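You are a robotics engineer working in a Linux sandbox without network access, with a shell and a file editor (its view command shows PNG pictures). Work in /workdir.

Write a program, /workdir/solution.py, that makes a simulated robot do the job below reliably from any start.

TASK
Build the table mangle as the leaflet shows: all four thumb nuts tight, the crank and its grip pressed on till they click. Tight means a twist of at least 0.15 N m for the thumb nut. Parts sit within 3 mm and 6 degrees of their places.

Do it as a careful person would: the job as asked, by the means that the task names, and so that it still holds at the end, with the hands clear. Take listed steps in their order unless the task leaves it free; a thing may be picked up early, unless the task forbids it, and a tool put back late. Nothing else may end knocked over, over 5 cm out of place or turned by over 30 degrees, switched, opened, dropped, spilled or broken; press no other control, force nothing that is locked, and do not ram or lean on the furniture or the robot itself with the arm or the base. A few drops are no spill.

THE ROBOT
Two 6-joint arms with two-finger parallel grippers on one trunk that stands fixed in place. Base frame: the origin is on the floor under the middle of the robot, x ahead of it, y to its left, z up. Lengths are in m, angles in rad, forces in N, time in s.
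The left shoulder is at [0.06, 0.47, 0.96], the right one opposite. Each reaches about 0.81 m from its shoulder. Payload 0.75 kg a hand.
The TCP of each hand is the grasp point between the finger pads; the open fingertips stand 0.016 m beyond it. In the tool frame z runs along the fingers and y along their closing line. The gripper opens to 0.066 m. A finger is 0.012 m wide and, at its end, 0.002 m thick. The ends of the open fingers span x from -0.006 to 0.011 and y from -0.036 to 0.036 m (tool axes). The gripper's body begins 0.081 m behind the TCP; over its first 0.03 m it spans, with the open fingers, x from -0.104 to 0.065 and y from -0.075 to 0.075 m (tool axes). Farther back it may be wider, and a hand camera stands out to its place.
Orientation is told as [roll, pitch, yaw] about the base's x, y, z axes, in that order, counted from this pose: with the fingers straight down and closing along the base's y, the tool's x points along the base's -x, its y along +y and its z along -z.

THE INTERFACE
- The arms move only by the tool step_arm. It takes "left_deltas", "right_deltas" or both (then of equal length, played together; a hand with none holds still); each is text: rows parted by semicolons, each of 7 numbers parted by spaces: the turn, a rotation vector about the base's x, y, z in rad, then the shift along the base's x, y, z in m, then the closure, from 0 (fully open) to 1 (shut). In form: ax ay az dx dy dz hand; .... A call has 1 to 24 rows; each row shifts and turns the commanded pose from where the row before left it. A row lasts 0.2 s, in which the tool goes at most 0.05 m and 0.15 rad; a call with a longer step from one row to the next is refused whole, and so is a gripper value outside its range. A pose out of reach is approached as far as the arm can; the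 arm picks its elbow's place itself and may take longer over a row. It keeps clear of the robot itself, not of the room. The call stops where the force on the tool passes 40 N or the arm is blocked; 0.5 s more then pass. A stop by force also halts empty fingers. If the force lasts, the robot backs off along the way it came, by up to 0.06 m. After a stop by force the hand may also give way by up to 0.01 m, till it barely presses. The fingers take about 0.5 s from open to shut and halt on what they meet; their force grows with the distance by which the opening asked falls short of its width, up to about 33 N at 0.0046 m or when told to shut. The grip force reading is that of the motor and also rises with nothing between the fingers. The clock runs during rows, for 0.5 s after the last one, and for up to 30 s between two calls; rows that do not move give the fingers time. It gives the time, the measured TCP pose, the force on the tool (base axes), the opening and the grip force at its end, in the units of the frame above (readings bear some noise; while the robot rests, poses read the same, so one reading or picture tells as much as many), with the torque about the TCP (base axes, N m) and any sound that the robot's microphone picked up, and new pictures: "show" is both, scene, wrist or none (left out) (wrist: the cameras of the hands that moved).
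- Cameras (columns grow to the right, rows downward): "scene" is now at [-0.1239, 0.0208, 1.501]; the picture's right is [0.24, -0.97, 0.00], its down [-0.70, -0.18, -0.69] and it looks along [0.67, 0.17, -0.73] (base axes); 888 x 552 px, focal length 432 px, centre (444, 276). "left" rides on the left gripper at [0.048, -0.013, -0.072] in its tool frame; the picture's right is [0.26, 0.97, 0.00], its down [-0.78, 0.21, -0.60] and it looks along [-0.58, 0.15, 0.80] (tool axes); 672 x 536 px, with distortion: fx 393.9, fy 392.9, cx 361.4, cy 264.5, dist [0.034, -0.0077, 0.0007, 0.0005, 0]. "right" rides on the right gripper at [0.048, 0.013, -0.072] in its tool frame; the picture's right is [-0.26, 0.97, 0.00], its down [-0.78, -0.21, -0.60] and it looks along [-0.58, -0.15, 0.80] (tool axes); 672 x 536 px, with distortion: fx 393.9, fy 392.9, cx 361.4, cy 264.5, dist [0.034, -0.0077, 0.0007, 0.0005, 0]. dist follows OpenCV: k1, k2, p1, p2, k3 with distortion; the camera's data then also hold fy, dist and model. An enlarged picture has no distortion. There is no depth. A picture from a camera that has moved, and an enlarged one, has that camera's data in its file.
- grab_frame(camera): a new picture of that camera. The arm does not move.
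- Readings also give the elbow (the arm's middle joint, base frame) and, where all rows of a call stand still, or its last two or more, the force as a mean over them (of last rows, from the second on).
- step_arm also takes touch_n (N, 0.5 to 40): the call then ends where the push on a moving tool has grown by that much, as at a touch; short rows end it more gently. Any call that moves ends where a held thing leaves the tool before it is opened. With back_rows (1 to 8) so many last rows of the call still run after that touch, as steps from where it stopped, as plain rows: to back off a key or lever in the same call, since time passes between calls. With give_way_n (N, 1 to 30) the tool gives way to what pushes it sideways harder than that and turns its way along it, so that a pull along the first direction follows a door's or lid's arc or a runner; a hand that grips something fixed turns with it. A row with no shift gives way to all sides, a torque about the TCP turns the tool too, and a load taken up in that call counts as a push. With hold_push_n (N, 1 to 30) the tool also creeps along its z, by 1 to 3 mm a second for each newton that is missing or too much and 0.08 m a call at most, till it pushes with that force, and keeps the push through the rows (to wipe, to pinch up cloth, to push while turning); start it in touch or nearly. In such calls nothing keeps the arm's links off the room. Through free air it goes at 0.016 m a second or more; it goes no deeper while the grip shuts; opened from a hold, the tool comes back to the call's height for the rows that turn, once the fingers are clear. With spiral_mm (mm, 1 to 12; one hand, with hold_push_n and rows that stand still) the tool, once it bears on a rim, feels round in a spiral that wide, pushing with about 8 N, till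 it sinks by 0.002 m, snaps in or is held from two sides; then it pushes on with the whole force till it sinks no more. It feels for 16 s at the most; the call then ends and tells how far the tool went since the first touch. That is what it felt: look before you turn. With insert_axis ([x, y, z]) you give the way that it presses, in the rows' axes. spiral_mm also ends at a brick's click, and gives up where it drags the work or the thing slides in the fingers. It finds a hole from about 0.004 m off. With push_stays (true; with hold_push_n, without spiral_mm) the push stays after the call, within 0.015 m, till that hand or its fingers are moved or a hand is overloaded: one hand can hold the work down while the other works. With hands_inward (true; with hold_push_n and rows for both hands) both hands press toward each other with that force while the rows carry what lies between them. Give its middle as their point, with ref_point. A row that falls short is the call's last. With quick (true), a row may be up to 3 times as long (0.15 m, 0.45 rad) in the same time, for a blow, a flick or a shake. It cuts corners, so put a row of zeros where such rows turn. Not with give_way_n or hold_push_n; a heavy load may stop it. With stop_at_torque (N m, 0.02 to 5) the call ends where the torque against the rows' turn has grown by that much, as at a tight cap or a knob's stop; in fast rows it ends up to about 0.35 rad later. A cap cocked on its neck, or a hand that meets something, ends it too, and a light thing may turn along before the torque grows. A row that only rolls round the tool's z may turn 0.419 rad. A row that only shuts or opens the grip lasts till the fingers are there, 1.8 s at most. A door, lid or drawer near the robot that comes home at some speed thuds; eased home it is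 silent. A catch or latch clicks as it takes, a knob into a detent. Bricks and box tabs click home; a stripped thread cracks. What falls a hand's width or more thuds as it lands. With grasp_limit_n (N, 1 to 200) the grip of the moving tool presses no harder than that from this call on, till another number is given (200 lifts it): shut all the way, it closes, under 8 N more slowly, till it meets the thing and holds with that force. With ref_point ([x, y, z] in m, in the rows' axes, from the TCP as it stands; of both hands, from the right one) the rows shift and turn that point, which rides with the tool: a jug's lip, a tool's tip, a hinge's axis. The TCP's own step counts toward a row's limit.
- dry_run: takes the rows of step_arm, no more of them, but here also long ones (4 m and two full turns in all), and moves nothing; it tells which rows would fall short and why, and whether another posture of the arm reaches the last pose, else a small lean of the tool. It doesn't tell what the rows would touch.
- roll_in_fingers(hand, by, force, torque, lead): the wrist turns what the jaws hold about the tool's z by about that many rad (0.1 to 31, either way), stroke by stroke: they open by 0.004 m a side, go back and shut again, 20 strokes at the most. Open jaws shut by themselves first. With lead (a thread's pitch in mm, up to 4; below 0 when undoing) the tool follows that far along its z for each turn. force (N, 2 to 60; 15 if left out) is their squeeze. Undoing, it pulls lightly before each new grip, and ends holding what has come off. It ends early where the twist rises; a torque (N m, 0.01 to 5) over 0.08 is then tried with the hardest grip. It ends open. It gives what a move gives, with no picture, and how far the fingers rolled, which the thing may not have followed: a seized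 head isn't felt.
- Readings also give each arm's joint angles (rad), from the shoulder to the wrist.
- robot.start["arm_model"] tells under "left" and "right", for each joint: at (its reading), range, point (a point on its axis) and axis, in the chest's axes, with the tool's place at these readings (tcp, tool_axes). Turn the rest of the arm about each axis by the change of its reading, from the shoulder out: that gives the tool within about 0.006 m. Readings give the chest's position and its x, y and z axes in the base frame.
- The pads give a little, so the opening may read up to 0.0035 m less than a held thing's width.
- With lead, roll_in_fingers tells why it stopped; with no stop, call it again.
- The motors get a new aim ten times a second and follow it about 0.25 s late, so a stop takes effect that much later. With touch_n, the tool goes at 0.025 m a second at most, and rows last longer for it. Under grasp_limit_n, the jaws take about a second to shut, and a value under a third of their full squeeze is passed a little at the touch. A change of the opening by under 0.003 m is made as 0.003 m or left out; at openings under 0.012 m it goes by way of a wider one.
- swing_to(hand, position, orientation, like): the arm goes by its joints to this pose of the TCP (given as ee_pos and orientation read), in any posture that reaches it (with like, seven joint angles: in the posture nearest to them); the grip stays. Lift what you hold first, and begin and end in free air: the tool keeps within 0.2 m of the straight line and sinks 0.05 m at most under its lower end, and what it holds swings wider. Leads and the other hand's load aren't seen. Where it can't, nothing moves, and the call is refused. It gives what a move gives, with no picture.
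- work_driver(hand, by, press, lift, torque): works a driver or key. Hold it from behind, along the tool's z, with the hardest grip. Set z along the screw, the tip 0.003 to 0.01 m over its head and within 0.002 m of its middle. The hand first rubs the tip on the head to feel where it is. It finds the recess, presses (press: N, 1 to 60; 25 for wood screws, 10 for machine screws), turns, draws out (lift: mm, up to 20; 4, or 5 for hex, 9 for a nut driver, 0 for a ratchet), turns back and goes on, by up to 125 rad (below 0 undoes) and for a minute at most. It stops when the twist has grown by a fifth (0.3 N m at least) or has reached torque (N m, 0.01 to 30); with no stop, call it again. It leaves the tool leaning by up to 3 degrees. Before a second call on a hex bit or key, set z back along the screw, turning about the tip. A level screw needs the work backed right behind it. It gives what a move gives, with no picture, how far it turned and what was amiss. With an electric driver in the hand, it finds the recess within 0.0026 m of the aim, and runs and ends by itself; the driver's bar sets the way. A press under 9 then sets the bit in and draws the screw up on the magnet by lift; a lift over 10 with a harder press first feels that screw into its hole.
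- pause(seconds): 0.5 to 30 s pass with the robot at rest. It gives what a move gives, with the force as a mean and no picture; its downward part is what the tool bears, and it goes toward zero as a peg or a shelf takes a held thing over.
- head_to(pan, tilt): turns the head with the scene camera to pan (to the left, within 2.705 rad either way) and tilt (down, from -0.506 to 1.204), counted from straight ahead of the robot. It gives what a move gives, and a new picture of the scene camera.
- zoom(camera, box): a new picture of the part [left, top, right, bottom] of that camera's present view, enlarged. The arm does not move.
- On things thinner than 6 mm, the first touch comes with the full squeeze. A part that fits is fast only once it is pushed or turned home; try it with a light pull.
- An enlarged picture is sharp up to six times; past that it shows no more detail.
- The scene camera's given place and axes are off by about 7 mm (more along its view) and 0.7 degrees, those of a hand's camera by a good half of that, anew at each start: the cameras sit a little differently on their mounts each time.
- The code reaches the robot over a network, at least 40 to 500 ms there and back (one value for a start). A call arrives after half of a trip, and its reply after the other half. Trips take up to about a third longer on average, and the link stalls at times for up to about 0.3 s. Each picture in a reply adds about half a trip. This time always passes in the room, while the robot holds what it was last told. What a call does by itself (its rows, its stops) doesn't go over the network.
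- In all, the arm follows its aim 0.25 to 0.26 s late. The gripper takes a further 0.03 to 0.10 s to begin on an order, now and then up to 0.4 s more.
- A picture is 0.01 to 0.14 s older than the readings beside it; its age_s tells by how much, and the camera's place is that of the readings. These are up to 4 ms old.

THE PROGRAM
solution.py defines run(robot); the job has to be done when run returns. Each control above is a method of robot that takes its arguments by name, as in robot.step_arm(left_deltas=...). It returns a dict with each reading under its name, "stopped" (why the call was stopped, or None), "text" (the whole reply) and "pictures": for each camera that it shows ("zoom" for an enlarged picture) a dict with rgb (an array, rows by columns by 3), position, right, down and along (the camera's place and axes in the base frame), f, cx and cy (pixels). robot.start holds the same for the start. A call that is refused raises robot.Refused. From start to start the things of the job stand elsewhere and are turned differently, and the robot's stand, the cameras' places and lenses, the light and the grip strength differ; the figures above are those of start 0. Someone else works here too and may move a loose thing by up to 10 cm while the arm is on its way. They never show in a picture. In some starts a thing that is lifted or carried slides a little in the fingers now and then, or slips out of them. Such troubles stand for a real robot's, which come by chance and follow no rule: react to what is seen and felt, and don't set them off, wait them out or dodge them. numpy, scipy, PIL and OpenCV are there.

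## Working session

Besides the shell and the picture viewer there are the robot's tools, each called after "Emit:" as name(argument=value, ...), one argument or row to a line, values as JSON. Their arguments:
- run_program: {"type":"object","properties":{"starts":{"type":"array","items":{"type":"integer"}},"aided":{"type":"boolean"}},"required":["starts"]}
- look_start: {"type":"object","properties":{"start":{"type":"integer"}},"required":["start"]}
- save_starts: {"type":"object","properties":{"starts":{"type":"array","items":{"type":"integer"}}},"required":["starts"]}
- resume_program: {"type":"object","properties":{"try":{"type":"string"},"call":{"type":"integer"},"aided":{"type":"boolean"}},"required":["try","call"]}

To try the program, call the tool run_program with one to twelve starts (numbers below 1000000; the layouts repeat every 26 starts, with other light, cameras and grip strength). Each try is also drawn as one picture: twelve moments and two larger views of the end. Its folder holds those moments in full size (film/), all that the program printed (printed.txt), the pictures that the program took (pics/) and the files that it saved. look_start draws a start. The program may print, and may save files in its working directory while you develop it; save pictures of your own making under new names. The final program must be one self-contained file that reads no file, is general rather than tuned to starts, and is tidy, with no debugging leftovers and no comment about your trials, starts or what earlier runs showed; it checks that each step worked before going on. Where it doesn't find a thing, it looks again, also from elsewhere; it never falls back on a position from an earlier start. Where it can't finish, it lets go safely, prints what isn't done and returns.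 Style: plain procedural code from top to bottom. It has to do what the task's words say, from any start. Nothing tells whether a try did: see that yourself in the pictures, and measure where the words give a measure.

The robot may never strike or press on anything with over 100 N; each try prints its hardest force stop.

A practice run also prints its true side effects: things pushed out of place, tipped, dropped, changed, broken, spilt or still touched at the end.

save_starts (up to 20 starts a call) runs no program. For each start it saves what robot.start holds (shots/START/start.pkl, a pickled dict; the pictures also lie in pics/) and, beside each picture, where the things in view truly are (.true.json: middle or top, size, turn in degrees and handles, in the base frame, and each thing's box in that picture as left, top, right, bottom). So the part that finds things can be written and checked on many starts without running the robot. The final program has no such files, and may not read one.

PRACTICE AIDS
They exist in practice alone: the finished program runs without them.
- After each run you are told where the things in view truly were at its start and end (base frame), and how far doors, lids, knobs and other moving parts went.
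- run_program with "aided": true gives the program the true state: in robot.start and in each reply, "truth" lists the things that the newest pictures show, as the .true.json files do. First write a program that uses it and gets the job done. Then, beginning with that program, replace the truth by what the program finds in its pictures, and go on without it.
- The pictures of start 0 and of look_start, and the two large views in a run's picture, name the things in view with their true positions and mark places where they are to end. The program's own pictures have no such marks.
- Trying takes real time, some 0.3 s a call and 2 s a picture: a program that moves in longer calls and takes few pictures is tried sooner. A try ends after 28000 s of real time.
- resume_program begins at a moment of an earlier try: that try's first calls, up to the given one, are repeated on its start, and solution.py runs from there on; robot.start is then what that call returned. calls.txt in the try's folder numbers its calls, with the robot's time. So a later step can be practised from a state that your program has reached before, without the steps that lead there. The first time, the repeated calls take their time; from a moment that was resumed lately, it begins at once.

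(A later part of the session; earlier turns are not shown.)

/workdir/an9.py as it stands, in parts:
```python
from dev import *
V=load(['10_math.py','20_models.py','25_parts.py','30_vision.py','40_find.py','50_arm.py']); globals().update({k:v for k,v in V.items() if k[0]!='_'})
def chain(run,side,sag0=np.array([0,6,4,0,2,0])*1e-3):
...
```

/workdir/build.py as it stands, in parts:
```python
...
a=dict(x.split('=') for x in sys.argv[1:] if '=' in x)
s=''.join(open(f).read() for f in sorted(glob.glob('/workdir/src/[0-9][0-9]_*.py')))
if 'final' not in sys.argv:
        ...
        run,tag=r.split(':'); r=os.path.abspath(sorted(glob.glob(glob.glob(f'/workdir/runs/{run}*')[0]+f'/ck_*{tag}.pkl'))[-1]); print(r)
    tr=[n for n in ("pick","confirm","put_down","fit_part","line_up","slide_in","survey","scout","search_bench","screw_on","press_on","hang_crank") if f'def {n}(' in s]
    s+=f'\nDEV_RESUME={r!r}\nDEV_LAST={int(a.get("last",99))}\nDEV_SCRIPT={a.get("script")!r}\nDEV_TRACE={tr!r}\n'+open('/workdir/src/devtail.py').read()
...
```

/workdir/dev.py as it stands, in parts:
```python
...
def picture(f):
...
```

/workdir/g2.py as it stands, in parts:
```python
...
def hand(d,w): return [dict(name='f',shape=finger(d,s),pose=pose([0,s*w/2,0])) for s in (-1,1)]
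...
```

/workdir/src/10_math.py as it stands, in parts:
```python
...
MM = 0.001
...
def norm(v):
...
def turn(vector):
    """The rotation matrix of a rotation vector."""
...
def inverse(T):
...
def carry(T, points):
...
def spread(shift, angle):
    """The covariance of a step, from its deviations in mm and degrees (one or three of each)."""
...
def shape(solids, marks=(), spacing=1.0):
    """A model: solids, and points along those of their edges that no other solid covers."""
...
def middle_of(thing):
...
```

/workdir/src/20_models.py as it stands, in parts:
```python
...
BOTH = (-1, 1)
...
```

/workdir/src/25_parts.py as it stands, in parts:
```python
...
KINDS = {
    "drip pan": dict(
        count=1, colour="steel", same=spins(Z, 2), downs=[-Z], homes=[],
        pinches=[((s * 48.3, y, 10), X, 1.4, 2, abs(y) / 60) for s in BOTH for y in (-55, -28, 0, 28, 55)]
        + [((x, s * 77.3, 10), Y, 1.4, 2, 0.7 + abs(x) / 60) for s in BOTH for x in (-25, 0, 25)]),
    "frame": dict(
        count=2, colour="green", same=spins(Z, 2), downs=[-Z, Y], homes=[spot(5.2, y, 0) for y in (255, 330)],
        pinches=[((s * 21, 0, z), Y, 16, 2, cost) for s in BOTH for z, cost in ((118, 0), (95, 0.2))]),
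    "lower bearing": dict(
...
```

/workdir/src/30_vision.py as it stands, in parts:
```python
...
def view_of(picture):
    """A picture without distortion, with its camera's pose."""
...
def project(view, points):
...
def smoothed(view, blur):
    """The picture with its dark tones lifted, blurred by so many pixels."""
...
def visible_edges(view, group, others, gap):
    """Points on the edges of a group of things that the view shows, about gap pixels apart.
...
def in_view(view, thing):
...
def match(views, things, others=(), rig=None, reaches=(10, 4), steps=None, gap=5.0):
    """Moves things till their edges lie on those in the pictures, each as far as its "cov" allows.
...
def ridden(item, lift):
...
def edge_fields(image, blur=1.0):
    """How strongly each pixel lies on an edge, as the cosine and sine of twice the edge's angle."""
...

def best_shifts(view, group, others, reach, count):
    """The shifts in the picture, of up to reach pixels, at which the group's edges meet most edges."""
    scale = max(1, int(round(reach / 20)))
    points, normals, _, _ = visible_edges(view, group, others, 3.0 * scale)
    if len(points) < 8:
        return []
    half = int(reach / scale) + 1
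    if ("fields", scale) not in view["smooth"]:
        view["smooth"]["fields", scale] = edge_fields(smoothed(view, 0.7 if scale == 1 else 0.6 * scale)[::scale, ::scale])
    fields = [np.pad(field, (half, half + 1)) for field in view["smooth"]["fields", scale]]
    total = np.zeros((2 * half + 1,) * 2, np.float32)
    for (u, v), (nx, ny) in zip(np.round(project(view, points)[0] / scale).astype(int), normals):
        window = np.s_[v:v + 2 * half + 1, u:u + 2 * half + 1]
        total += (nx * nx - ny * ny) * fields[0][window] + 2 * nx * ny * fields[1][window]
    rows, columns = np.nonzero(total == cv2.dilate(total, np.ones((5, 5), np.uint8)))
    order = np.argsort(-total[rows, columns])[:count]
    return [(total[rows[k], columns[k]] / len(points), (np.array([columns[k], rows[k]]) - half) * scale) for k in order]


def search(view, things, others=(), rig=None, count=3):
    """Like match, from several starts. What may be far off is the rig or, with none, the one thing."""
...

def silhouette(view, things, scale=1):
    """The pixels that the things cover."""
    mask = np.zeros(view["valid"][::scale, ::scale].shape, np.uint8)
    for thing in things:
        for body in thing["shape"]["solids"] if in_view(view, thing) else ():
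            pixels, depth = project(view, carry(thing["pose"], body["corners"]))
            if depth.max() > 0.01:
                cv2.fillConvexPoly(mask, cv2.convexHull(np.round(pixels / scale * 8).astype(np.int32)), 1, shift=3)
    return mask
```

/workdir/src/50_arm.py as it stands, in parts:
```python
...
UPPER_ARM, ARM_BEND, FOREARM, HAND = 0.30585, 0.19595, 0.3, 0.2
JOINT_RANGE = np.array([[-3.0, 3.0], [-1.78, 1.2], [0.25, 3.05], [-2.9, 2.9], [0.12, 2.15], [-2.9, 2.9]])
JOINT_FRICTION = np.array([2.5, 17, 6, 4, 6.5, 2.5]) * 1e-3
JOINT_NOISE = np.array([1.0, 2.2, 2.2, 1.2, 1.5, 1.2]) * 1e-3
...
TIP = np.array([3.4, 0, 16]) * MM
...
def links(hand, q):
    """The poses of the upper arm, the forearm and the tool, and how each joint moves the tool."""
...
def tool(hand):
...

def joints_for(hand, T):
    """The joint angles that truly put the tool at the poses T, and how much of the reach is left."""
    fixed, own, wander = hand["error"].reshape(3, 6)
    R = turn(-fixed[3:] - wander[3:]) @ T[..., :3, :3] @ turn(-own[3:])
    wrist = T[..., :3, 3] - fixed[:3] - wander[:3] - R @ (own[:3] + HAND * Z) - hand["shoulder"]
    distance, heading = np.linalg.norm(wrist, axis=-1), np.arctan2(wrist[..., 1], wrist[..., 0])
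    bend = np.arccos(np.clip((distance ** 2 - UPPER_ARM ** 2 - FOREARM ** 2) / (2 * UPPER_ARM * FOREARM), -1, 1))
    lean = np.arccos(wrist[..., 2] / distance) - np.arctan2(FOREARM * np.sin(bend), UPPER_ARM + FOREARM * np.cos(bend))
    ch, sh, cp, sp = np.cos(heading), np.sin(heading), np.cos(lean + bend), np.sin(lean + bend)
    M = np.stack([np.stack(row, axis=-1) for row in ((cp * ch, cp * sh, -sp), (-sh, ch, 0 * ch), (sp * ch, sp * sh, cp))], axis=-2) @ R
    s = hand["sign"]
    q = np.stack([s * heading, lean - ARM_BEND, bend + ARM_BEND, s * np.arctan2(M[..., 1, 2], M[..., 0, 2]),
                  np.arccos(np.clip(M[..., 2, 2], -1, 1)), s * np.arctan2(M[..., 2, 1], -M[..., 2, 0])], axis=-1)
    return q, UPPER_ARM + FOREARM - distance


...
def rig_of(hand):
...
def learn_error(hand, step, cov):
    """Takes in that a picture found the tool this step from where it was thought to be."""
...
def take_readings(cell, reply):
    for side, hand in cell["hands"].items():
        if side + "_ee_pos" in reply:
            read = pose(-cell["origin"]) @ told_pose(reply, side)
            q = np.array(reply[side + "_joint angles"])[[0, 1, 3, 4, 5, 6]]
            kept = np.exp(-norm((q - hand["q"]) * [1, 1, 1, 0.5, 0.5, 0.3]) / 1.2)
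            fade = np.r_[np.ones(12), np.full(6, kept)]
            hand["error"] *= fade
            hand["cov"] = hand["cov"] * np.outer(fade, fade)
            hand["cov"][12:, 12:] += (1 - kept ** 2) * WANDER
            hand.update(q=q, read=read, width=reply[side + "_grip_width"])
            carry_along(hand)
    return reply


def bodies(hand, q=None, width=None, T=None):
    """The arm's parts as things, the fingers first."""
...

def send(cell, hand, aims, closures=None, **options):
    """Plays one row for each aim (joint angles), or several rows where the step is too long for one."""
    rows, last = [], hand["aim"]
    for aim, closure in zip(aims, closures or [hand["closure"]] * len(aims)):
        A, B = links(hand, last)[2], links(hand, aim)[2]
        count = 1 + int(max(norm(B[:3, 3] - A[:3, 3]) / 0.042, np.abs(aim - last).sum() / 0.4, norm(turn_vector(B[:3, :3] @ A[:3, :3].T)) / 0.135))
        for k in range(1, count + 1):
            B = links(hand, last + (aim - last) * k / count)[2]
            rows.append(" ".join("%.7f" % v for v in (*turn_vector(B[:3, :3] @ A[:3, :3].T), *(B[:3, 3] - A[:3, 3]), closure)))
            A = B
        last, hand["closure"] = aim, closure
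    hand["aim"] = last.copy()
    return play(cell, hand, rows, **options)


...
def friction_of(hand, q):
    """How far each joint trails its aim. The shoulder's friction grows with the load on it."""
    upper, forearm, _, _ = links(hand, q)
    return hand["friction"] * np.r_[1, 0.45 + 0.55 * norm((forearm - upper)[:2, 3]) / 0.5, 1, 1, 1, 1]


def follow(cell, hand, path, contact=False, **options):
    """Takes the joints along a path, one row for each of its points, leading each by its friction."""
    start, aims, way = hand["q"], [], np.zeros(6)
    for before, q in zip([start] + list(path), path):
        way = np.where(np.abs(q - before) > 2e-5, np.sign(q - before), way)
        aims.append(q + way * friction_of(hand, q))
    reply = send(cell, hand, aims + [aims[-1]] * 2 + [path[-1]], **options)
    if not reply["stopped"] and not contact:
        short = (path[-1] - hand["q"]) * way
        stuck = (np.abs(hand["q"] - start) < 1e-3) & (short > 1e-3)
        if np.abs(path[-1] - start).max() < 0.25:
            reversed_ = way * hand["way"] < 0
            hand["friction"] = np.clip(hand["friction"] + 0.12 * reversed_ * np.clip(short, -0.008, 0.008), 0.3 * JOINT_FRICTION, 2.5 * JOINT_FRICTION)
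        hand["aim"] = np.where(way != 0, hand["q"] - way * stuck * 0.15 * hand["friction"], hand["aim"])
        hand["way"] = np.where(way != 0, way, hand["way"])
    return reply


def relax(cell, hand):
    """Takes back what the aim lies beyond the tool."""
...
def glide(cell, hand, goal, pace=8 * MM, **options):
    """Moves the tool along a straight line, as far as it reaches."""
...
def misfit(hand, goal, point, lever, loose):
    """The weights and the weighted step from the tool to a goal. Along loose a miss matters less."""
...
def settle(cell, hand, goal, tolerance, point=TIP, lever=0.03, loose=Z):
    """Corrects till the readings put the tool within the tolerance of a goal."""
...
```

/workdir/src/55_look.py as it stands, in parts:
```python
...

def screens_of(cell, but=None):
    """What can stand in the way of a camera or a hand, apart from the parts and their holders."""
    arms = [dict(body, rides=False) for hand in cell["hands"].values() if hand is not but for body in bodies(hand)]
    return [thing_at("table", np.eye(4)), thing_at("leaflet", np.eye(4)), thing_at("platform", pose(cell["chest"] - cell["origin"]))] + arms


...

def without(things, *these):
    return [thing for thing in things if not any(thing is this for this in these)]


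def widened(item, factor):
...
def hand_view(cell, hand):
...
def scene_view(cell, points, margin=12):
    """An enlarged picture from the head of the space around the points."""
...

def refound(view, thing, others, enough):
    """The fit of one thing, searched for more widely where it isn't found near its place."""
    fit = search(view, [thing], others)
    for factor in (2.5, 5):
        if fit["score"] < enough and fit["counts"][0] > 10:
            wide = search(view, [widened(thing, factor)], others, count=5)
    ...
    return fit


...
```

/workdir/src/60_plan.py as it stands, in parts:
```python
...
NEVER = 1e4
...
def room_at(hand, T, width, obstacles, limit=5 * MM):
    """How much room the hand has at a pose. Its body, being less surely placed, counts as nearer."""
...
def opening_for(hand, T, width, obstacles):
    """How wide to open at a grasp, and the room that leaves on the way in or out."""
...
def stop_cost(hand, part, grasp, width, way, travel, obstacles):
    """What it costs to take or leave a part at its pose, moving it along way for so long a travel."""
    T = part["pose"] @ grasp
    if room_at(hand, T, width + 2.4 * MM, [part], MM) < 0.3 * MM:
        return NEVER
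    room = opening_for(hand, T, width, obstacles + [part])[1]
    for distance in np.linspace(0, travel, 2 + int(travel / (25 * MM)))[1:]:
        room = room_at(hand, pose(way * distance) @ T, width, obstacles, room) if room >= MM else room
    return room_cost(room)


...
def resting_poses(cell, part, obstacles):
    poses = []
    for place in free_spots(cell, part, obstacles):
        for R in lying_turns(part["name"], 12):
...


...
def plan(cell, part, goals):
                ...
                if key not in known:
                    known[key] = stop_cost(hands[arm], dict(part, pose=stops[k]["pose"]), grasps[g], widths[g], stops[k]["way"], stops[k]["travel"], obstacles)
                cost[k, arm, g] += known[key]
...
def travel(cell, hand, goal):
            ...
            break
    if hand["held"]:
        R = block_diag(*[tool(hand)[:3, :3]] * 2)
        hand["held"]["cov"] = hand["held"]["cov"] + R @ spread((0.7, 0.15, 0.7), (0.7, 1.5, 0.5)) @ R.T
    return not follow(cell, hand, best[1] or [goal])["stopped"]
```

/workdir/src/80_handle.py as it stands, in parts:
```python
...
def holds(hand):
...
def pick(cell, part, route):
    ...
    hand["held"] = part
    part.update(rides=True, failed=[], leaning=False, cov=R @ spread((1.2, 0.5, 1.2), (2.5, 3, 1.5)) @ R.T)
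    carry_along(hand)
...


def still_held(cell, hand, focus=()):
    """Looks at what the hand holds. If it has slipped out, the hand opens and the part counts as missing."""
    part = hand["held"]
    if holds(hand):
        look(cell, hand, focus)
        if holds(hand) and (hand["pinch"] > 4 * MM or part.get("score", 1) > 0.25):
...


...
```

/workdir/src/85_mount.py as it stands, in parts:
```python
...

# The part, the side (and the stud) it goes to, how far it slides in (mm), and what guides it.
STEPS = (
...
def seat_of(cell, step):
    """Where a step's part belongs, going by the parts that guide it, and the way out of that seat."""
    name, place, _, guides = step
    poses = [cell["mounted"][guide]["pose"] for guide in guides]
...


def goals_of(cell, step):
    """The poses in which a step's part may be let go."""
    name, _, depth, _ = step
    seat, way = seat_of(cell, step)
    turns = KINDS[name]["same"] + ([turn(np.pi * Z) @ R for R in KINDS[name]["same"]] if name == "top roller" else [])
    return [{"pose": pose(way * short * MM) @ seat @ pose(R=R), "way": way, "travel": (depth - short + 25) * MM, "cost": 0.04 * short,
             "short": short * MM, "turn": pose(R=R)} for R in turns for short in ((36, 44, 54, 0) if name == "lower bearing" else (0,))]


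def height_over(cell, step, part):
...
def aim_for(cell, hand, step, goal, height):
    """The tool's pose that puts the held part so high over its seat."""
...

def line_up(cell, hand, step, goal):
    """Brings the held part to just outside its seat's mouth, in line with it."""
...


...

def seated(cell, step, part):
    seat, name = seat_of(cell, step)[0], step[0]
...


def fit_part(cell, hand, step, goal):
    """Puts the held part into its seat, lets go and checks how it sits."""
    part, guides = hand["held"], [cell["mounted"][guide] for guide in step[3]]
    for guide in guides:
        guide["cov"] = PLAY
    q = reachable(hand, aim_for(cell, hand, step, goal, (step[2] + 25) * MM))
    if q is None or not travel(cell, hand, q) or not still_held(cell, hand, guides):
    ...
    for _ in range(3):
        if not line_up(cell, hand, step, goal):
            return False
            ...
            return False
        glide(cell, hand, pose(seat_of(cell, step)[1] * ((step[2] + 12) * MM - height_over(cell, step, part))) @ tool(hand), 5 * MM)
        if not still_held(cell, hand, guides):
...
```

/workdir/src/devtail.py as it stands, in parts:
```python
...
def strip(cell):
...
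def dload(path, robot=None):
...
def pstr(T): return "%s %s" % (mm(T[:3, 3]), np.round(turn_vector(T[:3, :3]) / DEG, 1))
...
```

```bash
cd /workdir && python - <<'E'
def edit(p,*pairs):
    s=open(p).read()
    for a,b in pairs:
        assert s.count(a)==1,(p,a[:60],s.count(a)); s=s.replace(a,b)
    open(p,'w').write(s)
open('ed.py','w').write('''def edit(p,*pairs):
    p='/workdir/src/'+p; s=open(p).read()
    for a,b in pairs:
        assert s.count(a)==1,(p,a[:70],s.count(a)); s=s.replace(a,b)
    open(p,'w').write(s)
def between(p,a,b,new):
    p='/workdir/src/'+p; s=open(p).read(); i=s.index(a); j=s.index(b,i+1) if b else len(s)
    open(p,'w').write(s[:i]+new+s[j:])
''')
E
python - <<'E'
import sys; sys.path.insert(0,'/workdir')
from ed import *
edit('50_arm.py',
('np.array([2.5, 17, 6, 4, 6.5, 2.5]) * 1e-3','np.array([1.8, 21.5, 5.5, 2, 3.5, 2]) * 1e-3'),
('''def joints_for(hand, T):
    """The joint angles that truly put the tool at the poses T, and how much of the reach is left."""
    fixed, own, wander = hand["error"].reshape(3, 6)
    R = turn(-fixed[3:] - wander[3:]) @ T[..., :3, :3] @ turn(-own[3:])
    wrist = T[..., :3, 3] - fixed[:3] - wander[:3] - R @ (own[:3] + HAND * Z) - hand["shoulder"]
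''','''def joints_for(hand, T):
    """The joint angles that truly put the tool at the poses T, and how much of the reach is left."""
    fixed, own, wander = hand["error"].reshape(3, 6)
    R = turn(-fixed[3:] - wander[3:]) @ T[..., :3, :3] @ turn(-own[3:])
    return joints_reading(hand, T[..., :3, 3] - fixed[:3] - wander[:3] - R @ own[:3], R)


def joints_reading(hand, point, R):
    """The joint angles at which the tool reads so, and how much of the reach is left."""
    wrist = point - HAND * R[..., 2] - hand["shoulder"]
'''),
('''            kept = np.exp(''','''            finer = joints_reading(hand, read[:3, 3], read[:3, :3])[0]
            q = finer if np.abs(finer - q).max() < 0.012 else q
            kept = np.exp('''),
('''def send(cell, hand, aims''','''def commanded(hand, q):
    """The command that holds the arm in a posture: it lies above it by as much as the arm sags."""
    reach = norm((links(hand, q)[1][:3, 3] - hand["shoulder"])[:2])
    return links(hand, q - [0, 0.053 * reach, 0.005, 0, 0, 0])[2]


def send(cell, hand, aims'''),
('A, B = links(hand, last)[2], links(hand, aim)[2]','A, B = commanded(hand, last), commanded(hand, aim)'),
('B = links(hand, last + (aim - last) * k / count)[2]','B = commanded(hand, last + (aim - last) * k / count)'),
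('''    return hand["friction"] * np.r_[1, 0.45 + 0.55 * norm((forearm - upper)[:2, 3]) / 0.5, 1, 1, 1, 1]''',
'''    load = 1.15 if hand["held"] and hand["held"]["shape"]["radius"] > 0.07 else 1.0
    return hand["friction"] * np.r_[1, load * (0.25 + 1.5 * norm((forearm - upper)[:2, 3])), 1, 1, 1, 1]'''),
('''0.12 * reversed_ * np.clip(short, -0.008, 0.008), 0.3 * JOINT_FRICTION, 2.5 * JOINT_FRICTION)''','''0.08 * reversed_ * np.clip(short, -0.012, 0.012), 0.6 * JOINT_FRICTION, 1.8 * JOINT_FRICTION)'''),
)
edit('30_vision.py',
('''def best_shifts(view, group, others, reach, count):''','''def fields_of(view, scale):
    if ("fields", scale) not in view["smooth"]:
        view["smooth"]["fields", scale] = edge_fields(smoothed(view, 0.7 if scale == 1 else 0.6 * scale)[::scale, ::scale])
    return view["smooth"]["fields", scale]


def best_shifts(view, group, others, reach, count):'''),
('''    if ("fields", scale) not in view["smooth"]:
        view["smooth"]["fields", scale] = edge_fields(smoothed(view, 0.7 if scale == 1 else 0.6 * scale)[::scale, ::scale])
    fields = [np.pad(field, (half, half + 1)) for field in view["smooth"]["fields", scale]]''','''    fields = [np.pad(field, (half, half + 1)) for field in fields_of(view, scale)]'''),
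('''def silhouette(''','''def scatter(views, thing, others, count=4):
    """Like match for one thing, from the best of many random steps within its "cov"."""
    rng, pivot, root = np.random.default_rng(0), middle_of(thing), np.linalg.cholesky(thing["cov"] + 1e-12 * np.eye(6))
    edges = [(view, *visible_edges(view, [thing], list(others) + view.get("screens", []), 9.0)[:2]) for view in views]
    steps = rng.standard_normal((1, 2400, 6)) * rng.choice([0.4, 0.8, 1.3], (1, 2400, 1)) @ root.T
    for scale, keep in ((4, 24), (2, 1)):
        values = np.zeros(steps.shape[:2])
        for view, points, normals in edges:
            swung = np.cross(steps[..., None, 3:], points - pivot)
            pixels = project(view, points + steps[..., None, :3] + swung + np.cross(steps[..., None, 3:], swung) / 2)[0]
            (nx, ny), (cosine, sine) = normals.T, fields_of(view, scale)
            column, row = np.moveaxis(np.clip(np.round(pixels / scale), 0, np.array(sine.shape[::-1]) - 1).astype(int), -1, 0)
            values += cosine[row, column] @ (nx * nx - ny * ny) + sine[row, column] @ (2 * nx * ny)
        order = np.argsort(-values, axis=1)[:, :keep]
        best, values = np.take_along_axis(steps, order[..., None], 1).reshape(-1, 6), np.take_along_axis(values, order, 1).ravel()
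        steps = best[:, None] + 0.12 * rng.standard_normal((len(best), 60, 6)) @ root.T
    starts = [np.zeros(6)]
    for step in best[np.argsort(-values)]:
        if len(starts) <= count and all(norm((step - start) * np.repeat([1, thing["shape"]["radius"]], 3)) > 2 * MM for start in starts):
            starts.append(step)
    return max((match(views, [thing], others, None, (10, 6, 4), np.array([0 * start, start])) for start in starts),
               key=lambda fit: fit["score"] - 0.002 * fit["strain"])


def silhouette('''))
between('55_look.py','def refound(',None,'''def slip_of(hand, shift, angle):
    """The covariance of the held part's step when it slides (mm) and pivots (degrees) between the pads."""
    R = tool(hand)[:3, :3]
    lever = np.eye(6)
    lever[:3, 3:] = np.cross(np.eye(3), middle_of(hand["held"]) - carry(tool(hand), TIP)).T
    lever = lever @ block_diag(R, R)
    return lever @ spread(shift * np.array([1, 0.06, 1]), angle * np.array([0.15, 1, 0.15])) @ lever.T


def find_held(view, hand, others):
    """The fit of the held part, searched for more widely where it shows less well than it did."""
    part = hand["held"]
    fit, prior = search(view, [part], others), part
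    if fit["score"] < max(0.5, part["best"] - 0.07):
        slipped = dict(part, cov=part["cov"] + slip_of(hand, 8, 8))
        wide = scatter([view], slipped, others)
        if wide["score"] > fit["score"] + 0.05:
            fit, prior = wide, slipped
    part["best"] = max(fit["score"], part["best"] - 0.02)
    return fit, prior


def look(cell, hand, focus=()):
    """Takes a picture and learns from it where the hand, what it holds and the things near it are.

    The things in focus are searched for one by one. Each thing's "score" and "count" then tell how
    well and how much of it the picture showed. Gives the view, or None if the bench wasn't recognised.
    """
    view, held, rig = hand_view(cell, hand), hand["held"], rig_of(hand)
    screens = screens_of(cell, hand) + [dict(body, margin=0.6 * MM) for body in bodies(hand, T=tool(hand))[:2]]
    things = [thing for thing in cell["things"] if thing is held or among(thing, focus) or in_view(view, thing)]
    priors, steps, in_hand = list(things), np.zeros((len(things) + 1, 6)), []
    for k, thing in enumerate(things):
        if thing is held:
            fit, priors[k] = find_held(view, hand, screens + without(things, held))
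            steps[k + 1], in_hand = fit["steps"][1], fixed(fit["things"])
    marks = fixed(without(things, held))
    fit = search(view, marks, screens + in_hand, rig)
    for factor in (2, 4):
        if fit["score"] < 0.36:
            wide = search(view, marks, screens + in_hand, widened(rig, factor), count=6)
            if wide["score"] > fit["score"] + 0.06:
                fit = wide
                hand["cov"] *= factor ** 2 / (rig_of(hand)["cov"][0, 0] / rig["cov"][0, 0])
    if fit["score"] < 0.2:
        return None
    steps[0], aligned = fit["steps"][0], dict(fit["views"][0], rides=False)
    for k, thing in enumerate(things):
        if among(thing, focus):
            others = [ridden(t, fit["lift"]) for t in screens + in_hand] + without(things, held, thing)
            steps[k + 1] = search(aligned, [thing], others)["steps"][1]
    long_parts = [t for t in things if t["name"] in LONG_PARTS and (t is held or among(t, focus) and not t.get("mounted"))]
    views = [view] + [dict(scene_view(cell, carry(t["pose"], t["shape"]["corners"])), screens=bodies(hand, T=tool(hand))[2:]) for t in long_parts]
    fit = match(views, priors, screens, rig_of(hand), (12, 7, 4) if long_parts else (7, 4), steps)
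    learn_error(hand, fit["steps"][0], fit["covs"][0])
    for k, thing in enumerate(things):
        thing.update(score=fit["scores"][k], count=fit["counts"][k])
        if "cov" in thing and thing["count"] >= 15 and thing["score"] > 0.28:
            thing.update(pose=fit["things"][k]["pose"], cov=fit["covs"][k + 1] + spread(0.15, 0.2 * min(1, 0.03 / thing["shape"]["radius"])))
            if thing is held:
                hand["grasp"] = inverse(tool(hand)) @ thing["pose"]
    return dict(fit["views"][0], rides=False)
''')
edit('55_look.py',
('''def without(things, *these):
    return [thing for thing in things if not any(thing is this for this in these)]
''','''def among(thing, things):
    return any(thing is other for other in things)


def without(things, *these):
    return [thing for thing in things if not among(thing, these)]
'''),
('''def screens_of(''','''# A hand's camera sees too little of these, so the head looks at them too.
LONG_PARTS = ("drip pan", "drive roller", "top roller", "top bar")


def screens_of('''))
edit('80_handle.py',
('failed=[], leaning=False, cov=','failed=[], leaning=False, best=0.6, cov='),
('''    if holds(hand):
        look(cell, hand, focus)''','''    part["cov"] = part["cov"] + slip_of(hand, 0.7, 1.2)
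    if holds(hand):
        look(cell, hand, focus)'''))
edit('60_plan.py',
('''    if hand["held"]:
        R = block_diag(*[tool(hand)[:3, :3]] * 2)
        hand["held"]["cov"] = hand["held"]["cov"] + R @ spread((0.7, 0.15, 0.7), (0.7, 1.5, 0.5)) @ R.T
''',''),
('''    if room_at(hand, T, width + 2.4 * MM, [part], MM) < 0.3 * MM:
        return NEVER
    room = opening_for(hand, T, width, obstacles + [part])[1]
''','''    if not part.get("rides") and room_at(hand, T, width + 2.4 * MM, [part], MM) < 0.3 * MM:
        return NEVER
    room = opening_for(hand, T, width, obstacles + [part] * (not part.get("rides")))[1]
'''),
('''known[key] = stop_cost(hands[arm], dict(part, pose=stops[k]["pose"]), grasps[g], widths[g], stops[k]["way"], stops[k]["travel"], obstacles)''',
'''there = dict(part, pose=stops[k]["pose"], rides=own[g] == NEVER)
                    known[key] = stop_cost(hands[arm], there, grasps[g], widths[g], stops[k]["way"], stops[k]["travel"], obstacles)'''),
('''    poses = []
    for place''','''    if part["name"].endswith("roller"):
        return KINDS[part["name"]]["homes"]
    poses = []
    for place'''))
edit('25_parts.py',('((118, 0), (95, 0.2))','((110, 0), (95, 0.2))'))
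between('85_mount.py','# The part, the side','PLAY =','''# The part, the side (and the stud) it goes to, and the parts that guide it.
STEPS = (
    [("drip pan", 0, [])]
    + [("frame", side, []) for side in BOTH]
    + [("lower bearing", side, [("frame", side)]) for side in BOTH]
    + [(name, 0, [("frame", -1), ("frame", 1)]) for name in ("drive roller", "top roller")]
    + [("upper bearing", side, [("frame", side)]) for side in BOTH]
    + [("buffer", side, [("frame", side), ("upper bearing", side)]) for side in BOTH]
    + [("top bar", 0, [("frame", -1), ("frame", 1)])]
    + [("thumb nut", (side, stud), [("frame", side), ("top bar", 0)]) for side, stud in ((1, -1), (-1, -1), (-1, 1), (1, 1))]
    + [("crank", 0, [("drive roller", 0)]), ("grip", 0, [("crank", 0)])])

# In mm: how high a part sits on the frames, how far over its seat it enters its guides, where it is
# lined up anew on the way in, and how far over its seat it may be let go, the hand having no room lower down.
HEIGHTS = {"lower bearing": 36, "drive roller": 59.9, "top roller": 99.9, "upper bearing": 101.1, "buffer": 123.9, "top bar": 143}
DEPTHS = {"drip pan": 20, "frame": 20, "lower bearing": 107, "drive roller": 91, "top roller": 51, "upper bearing": 42, "buffer": 19,
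          "top bar": 15, "thumb nut": 7.2, "crank": 20, "grip": 24.3}
HALTS = {"drip pan": [8, 3], "drive roller": [24], "top roller": [6]}
SHORTS = {"lower bearing": (36, 44, 54, 0), "upper bearing": (0, 9, 13, 18)}
''')
edit('85_mount.py',
('name, place, _, guides = step','name, place, guides = step'),
('    name, _, depth, _ = step\n','    name, depth = step[0], DEPTHS[step[0]]\n'),
('((36, 44, 54, 0) if name == "lower bearing" else (0,))','SHORTS.get(name, [0])'))
between('85_mount.py','def line_up(','def seated(','''def guides_of(cell, step):
    return [cell["mounted"][guide] for guide in step[2]]


def line_up(cell, hand, step, goal, height, tolerance, attempts):
    """Brings the held part in line with its seat, so high over it. False if the part is lost."""
    lever = np.clip(hand["held"]["shape"]["radius"], 0.03, 0.1)
    for attempt in range(attempts):
        target, mouth, way = aim_for(cell, hand, step, goal, height), hand["grasp"][:3, 3], seat_of(cell, step)[1]
        if norm(misfit(hand, target, mouth, lever, way)[1]) < tolerance + attempt * 0.12 * MM + 0.004 * lever:
            break
        settle(cell, hand, target, 0.8 * tolerance + 0.003 * lever, mouth, lever, way)
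        if not still_held(cell, hand, guides_of(cell, step)):
            return False
    return True


def offer(cell, hand, step, goal):
    """Brings the held part to just outside its seat's mouth. False if the part is lost."""
    for gap, tolerance in ((12, 4), (3, 0.6)):
        height = (DEPTHS[step[0]] + gap) * MM
        glide(cell, hand, aim_for(cell, hand, step, goal, height), 6 * MM)
        if not still_held(cell, hand, guides_of(cell, step)) or not line_up(cell, hand, step, goal, height, tolerance * MM, 6):
            return False
    return True


def slide_in(cell, hand, step, goal):
    """Slides the held part from its seat's mouth to where it is to be let go. False if it catches."""
    part, depth, halts = hand["held"], DEPTHS[step[0]] * MM, [halt * MM for halt in HALTS.get(step[0], [])]
    for height in [depth - 7 * MM] + halts + [goal["short"] - 1.5 * MM]:
        for push in (0, 3 * MM, 6 * MM):
            glide(cell, hand, aim_for(cell, hand, step, goal, height - push), 2.5 * MM if height > depth - 8 * MM else 5 * MM, contact=True)
            relax(cell, hand)
            if not still_held(cell, hand, guides_of(cell, step)):
                return False
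            if height_over(cell, step, part) < height + 4 * MM:
                break
        else:
            return False
        if height in halts and not line_up(cell, hand, step, goal, height, 0.9 * MM, 2):
            return False
    return True


''')
edit('85_mount.py',
('part, guides = hand["held"], [cell["mounted"][guide] for guide in step[3]]','part, guides, depth = hand["held"], guides_of(cell, step), DEPTHS[step[0]]'),
('(step[2] + 25) * MM','(depth + 25) * MM'),('if not line_up(cell, hand, step, goal):','if not offer(cell, hand, step, goal):'),
('(step[2] + 12) * MM','(depth + 12) * MM'))
s=open('/workdir/build.py').read().replace('"line_up",','"offer","line_up",'); open('/workdir/build.py','w').write(s)
E
cat > w8.py <<'E'
from dev import *
import time
os.system('python build.py out=/tmp/s.py'); V={}; exec(open('/tmp/s.py').read(),V); globals().update({k:v for k,v in V.items() if k[0]!='_'})
run='runs/013_start2'; cell=dload(glob.glob(run+'/ck_*end.pkl')[0])['cell']; hand=cell['hands']['left']
f=sorted(glob.glob(run+'/pics/*left.png'))[-1]; print(f)
view=dict(view_of(picture(f)),pose=tool(hand)@hand['mount'],rides=True)
hand['held']['best']=.7; hand['held']['cov']=spread(1,1)
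sc=screens_of(cell,hand)+bodies(hand,T=tool(hand))[:2]
t=time.time(); fit,_=find_held(view,hand,sc); print(time.time()-t,fit['score'],fit['steps'][1]*1000,pstr(fit['things'][0]['pose']))
E
python w8.py
```

```text
runs/013_start2/pics/101_left.png
0.32009220123291016 0.7249915897749519 [  1.7   1.6 -14.   -7.9  10.8 -32.2] [  4.9 255.7  21.2] [ 0.6 -0.1  0.3]
```

```bash
cd /workdir && python build.py last=12
```

```text
(no output)
```

Emit:
run_program(
  starts=[2,1,4],
)

```text
start 2: the program ran to its end; ended at 337 s after 220 calls; force stops 0; side effects: none; picture: runs/016_start2/film.png
truly, at the start (base frame, m): drip pan middle [0.468, -0.025, 0.76], turned -90.0 degrees; side frame middle [0.463, 0.455, 0.829], turned -90.0 degrees; lower bearing middle [0.371, 0.541, 0.761], turned 11.0 degrees; rubber buffer middle [0.386, -0.024, 0.759], turned -44.0 degrees; side frame middle [0.463, 0.53, 0.829], turned -90.0 degrees; lower bearing middle [0.423, 0.495, 0.761], turned -88.0 degrees; upper bearing middle [0.292, 0.488, 0.766], turned -59.0 degrees; rubber buffer middle [0.31, -0.097, 0.759], turned 132.0 degrees; drive roller middle [0.267, 0.19, 0.774], turned 0.0 degrees; top roller middle [0.337, 0.2, 0.774], turned 0.0 degrees; top bar middle [0.378, 0.38, 0.763], turned 0.0 degrees; thumb nut middle [0.321, -0.028, 0.757], turned -66.0 degrees; thumb nut middle [0.233, -0.12, 0.757], turned -113.0 degrees; thumb nut middle [0.275, 0.003, 0.757], turned -137.0 degrees; thumb nut middle [0.247, -0.062, 0.757], turned 174.0 degrees; crank middle [0.469, -0.147, 0.773], turned 180.0 degrees
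truly, at the end (base frame, m): drip pan middle [0.459, 0.197, 0.776], turned -90.0 degrees; side frame middle [0.458, 0.105, 0.845], turned -90.0 degrees; lower bearing middle [0.458, 0.105, 0.813], turned 90.0 degrees; upper bearing middle [0.549, 0.551, 0.76], turned 18.0 degrees; rubber buffer middle [0.386, -0.024, 0.759], turned -44.0 degrees; side frame middle [0.459, 0.295, 0.845], turned -90.0 degrees; lower bearing middle [0.423, 0.495, 0.761], turned -88.0 degrees; upper bearing middle [0.292, 0.488, 0.766], turned -59.0 degrees; rubber buffer middle [0.31, -0.097, 0.759], turned 132.0 degrees; drive roller middle [0.267, 0.19, 0.774], turned 0.0 degrees; top roller middle [0.337, 0.2, 0.774], turned 0.0 degrees; top bar middle [0.378, 0.38, 0.763], turned 0.0 degrees; thumb nut middle [0.321, -0.028, 0.757], turned -66.0 degrees; thumb nut middle [0.233, -0.12, 0.757], turned -113.0 degrees; thumb nut middle [0.275, 0.003, 0.757], turned -137.0 degrees; thumb nut middle [0.247, -0.062, 0.757], turned 174.0 degrees
Not done from 4 ('lower bearing', 1)

start 1: the program ran to its end; ended at 1265 s after 765 calls; force stops 0; side effects: none; picture: runs/016_start1/film.png
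truly, at the start (base frame, m): drip pan middle [0.468, -0.075, 0.76], turned -90.0 degrees; side frame middle [0.463, 0.405, 0.829], turned -90.0 degrees; lower bearing middle [0.242, 0.323, 0.761], turned -5.0 degrees; upper bearing middle [0.26, 0.409, 0.766], turned -110.0 degrees; rubber buffer middle [0.256, -0.12, 0.759], turned 33.0 degrees; side frame middle [0.463, 0.48, 0.829], turned -90.0 degrees; lower bearing middle [0.358, 0.48, 0.761], turned -90.0 degrees; upper bearing middle [0.312, 0.457, 0.766], turned 91.0 degrees; rubber buffer middle [0.232, -0.211, 0.759], turned 78.0 degrees; drive roller middle [0.267, 0.14, 0.774], turned 0.0 degrees; top roller middle [0.337, 0.15, 0.774], turned 0.0 degrees; top bar middle [0.378, 0.33, 0.763], turned 0.0 degrees; thumb nut middle [0.283, -0.02, 0.757], turned -90.0 degrees; thumb nut middle [0.242, -0.044, 0.757], turned -9.0 degrees; thumb nut middle [0.278, -0.167, 0.757], turned 64.0 degrees; thumb nut middle [0.324, -0.184, 0.757], turned 119.0 degrees
truly, at the end (base frame, m): drip pan middle [0.458, 0.149, 0.776], turned -91.0 degrees; side frame middle [0.458, 0.055, 0.845], turned 90.0 degrees; lower bearing middle [0.458, 0.245, 0.813], turned 90.0 degrees; upper bearing middle [0.458, 0.055, 0.883], turned 90.0 degrees; rubber buffer middle [0.457, 0.244, 0.902], turned -89.0 degrees; side frame middle [0.458, 0.245, 0.845], turned -90.0 degrees; lower bearing middle [0.458, 0.054, 0.813], turned 91.0 degrees; upper bearing middle [0.457, 0.244, 0.883], turned 90.0 degrees; rubber buffer middle [0.458, 0.055, 0.899], turned -90.0 degrees; drive roller middle [0.459, 0.14, 0.826], turned 0.0 degrees; top roller middle [0.457, 0.149, 0.866], turned 0.0 degrees; top bar middle [0.378,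 0.33, 0.763], turned 0.0 degrees; thumb nut middle [0.283, -0.02, 0.757], turned -90.0 degrees; thumb nut middle [0.242, -0.044, 0.757], turned -9.0 degrees; thumb nut middle [0.278, -0.167, 0.757], turned 64.0 degrees; thumb nut middle [0.324, -0.184, 0.757], turned 119.0 degrees
Not done from 10 ('buffer', 1)

start 4: the program ran to its end; ended at 1604 s after 1207 calls; force stops 0; side effects: none; picture: runs/016_start4/film.png
truly, at the start (base frame, m): drip pan middle [0.518, -0.075, 0.76], turned -90.0 degrees; side frame middle [0.513, 0.405, 0.829], turned -90.0 degrees; lower bearing middle [0.44, 0.431, 0.761], turned 107.0 degrees; upper bearing middle [0.343, 0.422, 0.766], turned 57.0 degrees; rubber buffer middle [0.426, -0.014, 0.759], turned 106.0 degrees; side frame middle [0.513, 0.48, 0.829], turned -90.0 degrees; lower bearing middle [0.285, 0.455, 0.761], turned -3.0 degrees; upper bearing middle [0.401, 0.495, 0.766], turned -171.0 degrees; rubber buffer middle [0.37, -0.204, 0.759], turned 8.0 degrees; drive roller middle [0.317, 0.14, 0.774], turned 0.0 degrees; top roller middle [0.387, 0.15, 0.774], turned 0.0 degrees; top bar middle [0.428, 0.33, 0.763], turned 0.0 degrees; thumb nut middle [0.404, -0.082, 0.757], turned -139.0 degrees; thumb nut middle [0.342, -0.091, 0.757], turned 160.0 degrees; thumb nut middle [0.31, -0.043, 0.757], turned 135.0 degrees; thumb nut middle [0.3, -0.179, 0.757], turned -92.0 degrees
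truly, at the end (base frame, m): drip pan middle [0.51, 0.146, 0.776], turned -90.0 degrees; side frame middle [0.509, 0.244, 0.845], turned -90.0 degrees; lower bearing middle [0.509, 0.053, 0.813], turned -90.0 degrees; upper bearing middle [0.508, 0.243, 0.883], turned 90.0 degrees; rubber buffer middle [0.51, 0.053, 0.901], turned 90.0 degrees; side frame middle [0.51, 0.054, 0.845], turned -90.0 degrees; lower bearing middle [0.509, 0.243, 0.813], turned 90.0 degrees; upper bearing middle [0.51, 0.053, 0.883], turned -90.0 degrees; rubber buffer middle [0.509, 0.244, 0.902], turned -90.0 degrees; drive roller middle [0.51, 0.139, 0.826], turned 0.0 degrees; top roller middle [0.509, 0.148, 0.866], turned 0.0 degrees; top bar middle [0.431, 0.329, 0.763], turned 0.0 degrees; thumb nut middle [0.404, -0.082, 0.757], turned -139.0 degrees; thumb nut middle [0.342, -0.091, 0.757], turned 160.0 degrees; thumb nut middle [0.31, -0.043, 0.757], turned 135.0 degrees; thumb nut middle [0.3, -0.179, 0.757], turned -92.0 degrees
Not done from 11 ('top bar', 0)
```

```bash
cd /workdir; cat > st.py <<'E'
import sys,glob,re
for d in sorted(glob.glob(f'/workdir/runs/{sys.argv[1]}*')):
    L=open(d+'/log.txt').read().split('\n'); out=[]; cur=None
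    for l in L:
        m=re.search(r'^\s*(\d+).*=== STEP (\d+)',l)
        if m: cur=[f's{m[2]}@{m[1]}']; out.append(cur); continue
        if cur is None: cur=['pre']; out.append(cur)
        for k,t in (('pick = False','pickF'),('slide_in = False','slideF'),('fit_part = False','fitF'),('PUT_DOWN','relay'),('SURVEY','survey'),('STOPPED','STOP'),('LOST','LOST'),('s None','noplan'),('Traceback','CRASH'),('seated False','unseated'),('screw_on = False','screwF'),('press_on = False','pressF'),('SLIP','slip'),('DROP','drop')):
            if k in l and not (t=='survey' and cur[0]=='pre'): cur.append(t)
    def fmt(c):
        r=[]
        for t in c[1:]:
            if r and r[-1][0]==t: r[-1][1]+=1
            else: r.append([t,1])
        return c[0]+('['+' '.join(t+(str(n) if n>1 else '') for t,n in r)+']' if r else '')
    print(d.split('/')[-1],' '.join(map(fmt,out)),'|',L[-2][:50])
E
python st.py 016
```

```text
016_start1 pre s0@23 s1@83 s2@117[slideF] s3@169 s4@200 s5@234 s6@295 s7@349 s8@392 s9@428[relay slideF] s10@524[relay unseated2 fitF unseated2 fitF unseated2 fitF unseated2 fitF unseated2 fitF unseated2 fitF] |  765 1265  END real 1817 cpu 144
016_start2 pre s0@24 s1@109 s2@141 s3@182[noplan] s4@218[noplan] |  220  337  END real 484 cpu 51
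016_start4 pre s0@24 s1@97[slideF] s2@156 s3@203[slideF] s4@270 s5@307 s6@371 s7@423 s8@456[slideF3 fitF] s9@573[slideF3 fitF slideF3 fitF slideF3 fitF] s10@840[relay] s11@909[pickF14] | 1207 1604  END real 2604 cpu 214
```

```bash
cd /workdir && cat > lg.py <<'E'
import sys,glob,re
d=glob.glob(f'/workdir/runs/{sys.argv[1]}*')[0]; a,b=int(sys.argv[2]),int(sys.argv[3]); pat=sys.argv[4] if len(sys.argv)>4 else ''
for l in open(d+'/log.txt'):
    try: n=int(l[:5])
    except: 
        if a<=n<=b: print(l.rstrip())
        continue
    if a<=n<=b and re.search(pat,l):
        l=l[:5]+l[10:].strip(); l=re.sub(r'\[\s+','[',l); l=re.sub(r'\s+\]',']',l); l=re.sub(r'\s+',' ',l); l=re.sub(r'(?<![\d])-?0\.(?!\d)','0',l); l=re.sub(r'\| \w[\w ]* 0.00/0 \[.*?\] \[.*?\]','',l)
        l=re.sub(r'\[(-?0(\.[012])? ?){3}\]','~',l); l=re.sub(r' F \[.*?\]','',l) if len(sys.argv)<6 else l; l=re.sub(r' \d+\.\ds','',l)
        print(l[:200])
E
python lg.py 016_start2 24 108 | head -70; python lg.py 016_start2 182 220 "plan|found"; python lg.py 016_start4 909 960
```

```text
 24 look l [-1. -1.5 2.4] [-1. 0.2 0]
 24 origin [457.2 199. 751.4]
 24 === STEP 0 ('drip pan', 0) real 98 cpu 25
 24 plan drip pan [9.4 -225.7 -0.1] [-1.4 0.2 179.7] left cost 0.6 n1 w1 z@pick [0 -3. -9.] z@stop [0 -3. -9.] goal
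 24 PICK
 25 fingers 66.0 -> 66.0 0.2
 26 move l 14 by [-7.1 -326.2 -132.8] miss [-1.8 3.4 -1.7]
 26 CONFIRM
 28 look l [-1.2 -1.7 0.2] [0 0.9 0.6] | drip pan 0.75/284 [1. 1.1 0.1] [0.1 0.6 0.2]
 28 confirm = True
 29 fingers 11.4 -> 11.7 0.1
 30 move l 5 by [4.1 -11. -24.4] miss [1. -1.3 0.9]
 32 look l [-0.2 0.3 0.2] ~ | drip pan 0.76/247 ~ ~
 34 settle [-0.9 1.1 -0.6 0.1 0.1 0] -> 0.6 in 2
 35 move l 3 by [0.5 -5.8 -16.3] miss [0.2 -0.6 -2.1]
 37 look l [0.2 -0.3 0.1] ~ | drip pan 0.79/246 ~ ~
 42 settle [-0.4 0.9 2. 0 0 0.1] -> 0.8 in 5
 43 fingers 0.0 -> 2.4 33.2
 44 move l 8 by [0 0 45.] miss [-0.8 1. -1.7]
 46 look l [-0.4 -0.6 0.3] ~ | held 0.73/210 ~ [-0.9 0 -0.1]
 46 pick = True
 46 plan drip pan [9. -224.6 44.3] [0.5 0.2 179.6] left cost 1.0 n1 w1 z@pick [0 -3. -9.] z@stop [0 -3. -9.] goal
 46 FIT_PART
 47 move l 13 by [-9.2 224.2 16.7] miss [-1.3 -2. 3.9]
 49 look l [1.5 2. -0.5] [0.4 0.3 0.3] | held 0.67/294 [-0.1 0 -0.3] ~
 49 OFFER
 50 move l 3 by [-0.7 -1. -16.1] miss [0.5 0.6 -3.]
 52 look l [-0.5 0.8 0] ~ | held 0.72/287 [-0.6 0 -0.6] [0 -0.4 -0.1]
 52 LINE_UP
 52 line_up = True
 53 move l 2 by [0.1 -1.9 -6.4] miss [0.2 0.6 0.7]
 55 look l ~ ~ | held 0.72/287 [-0.1 0 -0.4] [0 -0.5 -0.1]
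 55 LINE_UP
 56 settle [-0.2 -0.8 -0.3 -0.9 0.4 -0.2] -> 0.6 in 1
 58 look l ~ ~ | held 0.67/288 ~ [0 -0.4 -0.2]
 60 settle [0.5 -0.3 0.2 -0.8 -0.4 -0.5] -> 0.7 in 2
 62 look l [-0.3 0 -0.1] ~ | held 0.70/287 [-0.2 -0.1 -0.3] [0.1 -0.5 -0.6]
 67 settle [0.1 0.1 -0.1 -0.8 -0.6 -1.2] -> 2.0 in 5
 69 look l ~ ~ | held 0.70/292 [-0.3 0 0.2] ~
 70 settle [-1.6 0.9 -0.6 -0.1 0.1 -0.1] -> 0.6 in 1
 72 look l [-0.1 0 0.3] ~ | held 0.71/290 ~ ~
 72 line_up = True
 72 offer = True
 72 SLIDE_IN
 73 move l 5 by [-0.3 0.1 -10.4] miss [-1.2 1. -1.7] C
 76 look l [0.2 0.3 -0.4] ~ | held 0.70/289 ~ ~
 77 move l 1 by [1.8 -1.6 -2.5] miss [-1. 1.6 -2.8] C
 80 look l ~ ~ | held 0.69/287 ~ ~
 80 LINE_UP
 81 settle [2.3 -1.4 0.8 -0.6 -0.7 0.6] -> 1.0 in 1
 83 look l ~ ~ | held 0.69/288 [-0.3 0 -0.1] ~
 86 settle [0.7 -1.1 0.1 0.2 -0.2 0.5] -> 0.9 in 3
 88 look l ~ ~ | held 0.69/286 [-0.3 0 0] [0 0.3 -0.1]
 88 line_up = True
 89 move l 1 by [0.8 -0.1 -4.5] miss [-0.6 0.3 -0.8] C
 92 look l ~ ~ | held 0.66/286 [0.1 0 0.4] [-0.1 -0.7 0]
 92 LINE_UP
 97 settle [0.8 -0.4 0.4 -1.5 -0.3 0.2] -> 1.1 in 5
 99 look l ~ ~ | held 0.68/288 [-0.5 -0.1 -0.1] ~
 99 line_up = True
 100 move l 1 by [0.1 0.3 -4.4] miss [0.2 -1.1 2.8] C
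 103 look l [0.4 0.1 0.3] ~ | held 0.67/289 [-0.2 -0.1 0.7] [-0.1 -1.2 0]
 103 slide_in = True
 105 fingers 15.4 -> 15.3 0.0
 106 move l 3 by [-0.2 4.5 11.1] miss [2.8 0.2 1.1]
 107 move l 3 by [-0.8 12.4 30.6] miss [-0.7 0.5 1.1]
 182 plan lower bearing [-86.9 341.2 0] [-0.1 -0.1 100.8] left cost 1.8 n1 w27 z@pick [0 -2. -10.] z@stop [2. 0 -10.] goal
 182 plan lower bearing [-34.7 295. -0.1] [0.5 0.6 -178.1] None
 199 plan lower bearing [-88.9 339.7 45.1] [1.6 0.3 100.6] left cost 1.8 n1 w27 z@pick [0 -2. -10.] z@stop [2. 0 -10.] goal
 218 plan lower bearing [-34.7 295. -0.1] [0.5 0.6 -178.1] None
 909 look l [0.5 0.6 -0.2] [0.2 0 0.3] | buffer 0.79/89 [0.8 -0.1 2.3] [-0.2 0.3 -0.1]
 909 seated True [0.7 94.3 142.4] [-0.5 0.3 -0.1] seat [-0.2 94.4 140.1] ~
 909 seated True [0.7 94.3 142.4] [-0.5 0.3 -0.1] seat [-0.2 94.4 140.1] ~
 909 fit_part = True
 909 === STEP 11 ('top bar', 0) real 2152 cpu 165
 909 plan top bar [-80.5 180.5 0.2] [0.3 0.1 89.9] left cost 0.2 n1 w12 z@pick [2. 0 -10.] z@stop [0 -2. -10.] goal
 909 PICK
 910 fingers 66.0 -> 65.9 0.0
 911 move l 14 by [-89. 84.3 -137.2] miss [-1.1 2.2 -2.3]
 911 CONFIRM
 913 look l [-1.9 -2.2 -1.3] [0 0.1 -1.2] | top bar 0.73/735 [-0.2 -0.4 0.1] ~
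 913 confirm = True
 914 fingers 26.0 -> 25.6 0.1
 915 move l 5 by [7.8 0.7 -25.8] miss [0.1 -1.3 1.8]
 917 look l [0.2 -0.5 0.2] ~ | top bar 0.71/694 ~ ~
 921 settle [-0.6 1.6 -0.7 0 -0.1 0] -> 0.5 in 4
 922 move l 3 by [2.8 -0.1 -15.3] miss [-1. 1. -0.9]
 924 look l [-0.5 -0.3 -0.3] ~ | top bar 0.72/653 ~ ~
 929 settle [1.5 -0.6 1.1 0 -0.1 0.1] -> 1.9 in 5
 930 fingers 0.0 -> 15.5 32.9
 932 fingers 26.0 -> 26.6 0.1
 933 move l 3 by [-2.1 0 11.8] miss [2.2 -0.2 0.5]
 934 move l 3 by [-6.1 0.2 32.4] miss [-1.1 0.1 0.2]
 934 pick = False
 934 plan top bar [-80.7 180. 0.4] [0.2 0.1 90.1] left cost 0.4 n1 w12 z@pick [2. 0 -10.] z@stop [0 -2. -10.] goal
 934 PICK
 935 fingers 66.0 -> 65.9 0.1
 937 move l 38 by [-11.3 -1.9 -3.5] miss [-2.9 0.4 -1.2]
 937 CONFIRM
 939 look l [-3.2 -0.8 -2.4] [-0.1 1.8 -0.7] | top bar 0.73/727 [0.8 1.5 0.1] ~
 939 confirm = True
 940 fingers 26.0 -> 25.9 0.0
 941 move l 5 by [10.7 1.1 -26.1] miss [1.8 -1.7 3.]
 943 look l [-0.5 -1.1 -0.5] ~ | top bar 0.72/647 ~ ~
 944 settle [-1.9 2.6 -1.1 0 0.1 0] -> 0.6 in 1
 946 look l [0.1 0.2 0.3] ~ | top bar 0.72/661 ~ ~
 947 move l 3 by [3.1 0.4 -16.5] miss [-2.1 0.7 -1.8]
 949 look l [-0.3 -0.4 0.2] ~ | top bar 0.74/619 ~ ~
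 950 settle [2.3 -0.4 1.4 0 -0.1 0] -> 0.6 in 1
 951 fingers 0.0 -> 15.5 33.4
 953 fingers 26.0 -> 26.6 0.0
 954 move l 3 by [-2.1 0 11.8] miss [1.7 0.2 -1.6]
 955 move l 3 by [-5.8 -0.1 32.5] miss [1.7 -0.2 3.3]
 955 pick = False
 955 plan top bar [-79.7 181.5 0.3] [0.1 -0.1 90.] left cost 1.4 n1 w12 z@pick [5. 0 -9.] z@stop [0 -5. -9.] goal
 955 PICK
 956 fingers 66.0 -> 65.9 0.0
 957 move l 9 by [-23.6 -0.6 -10.9] miss [-0.1 0.3 -1.5]
 957 CONFIRM
 959 look l [6.2 -2.8 1.5] [0.5 -1.1 -0.2] | top bar 0.69/630 [0 0.5 0.2] ~
 959 confirm = True
 960 fingers 18.5 -> 18.0 0.1
```

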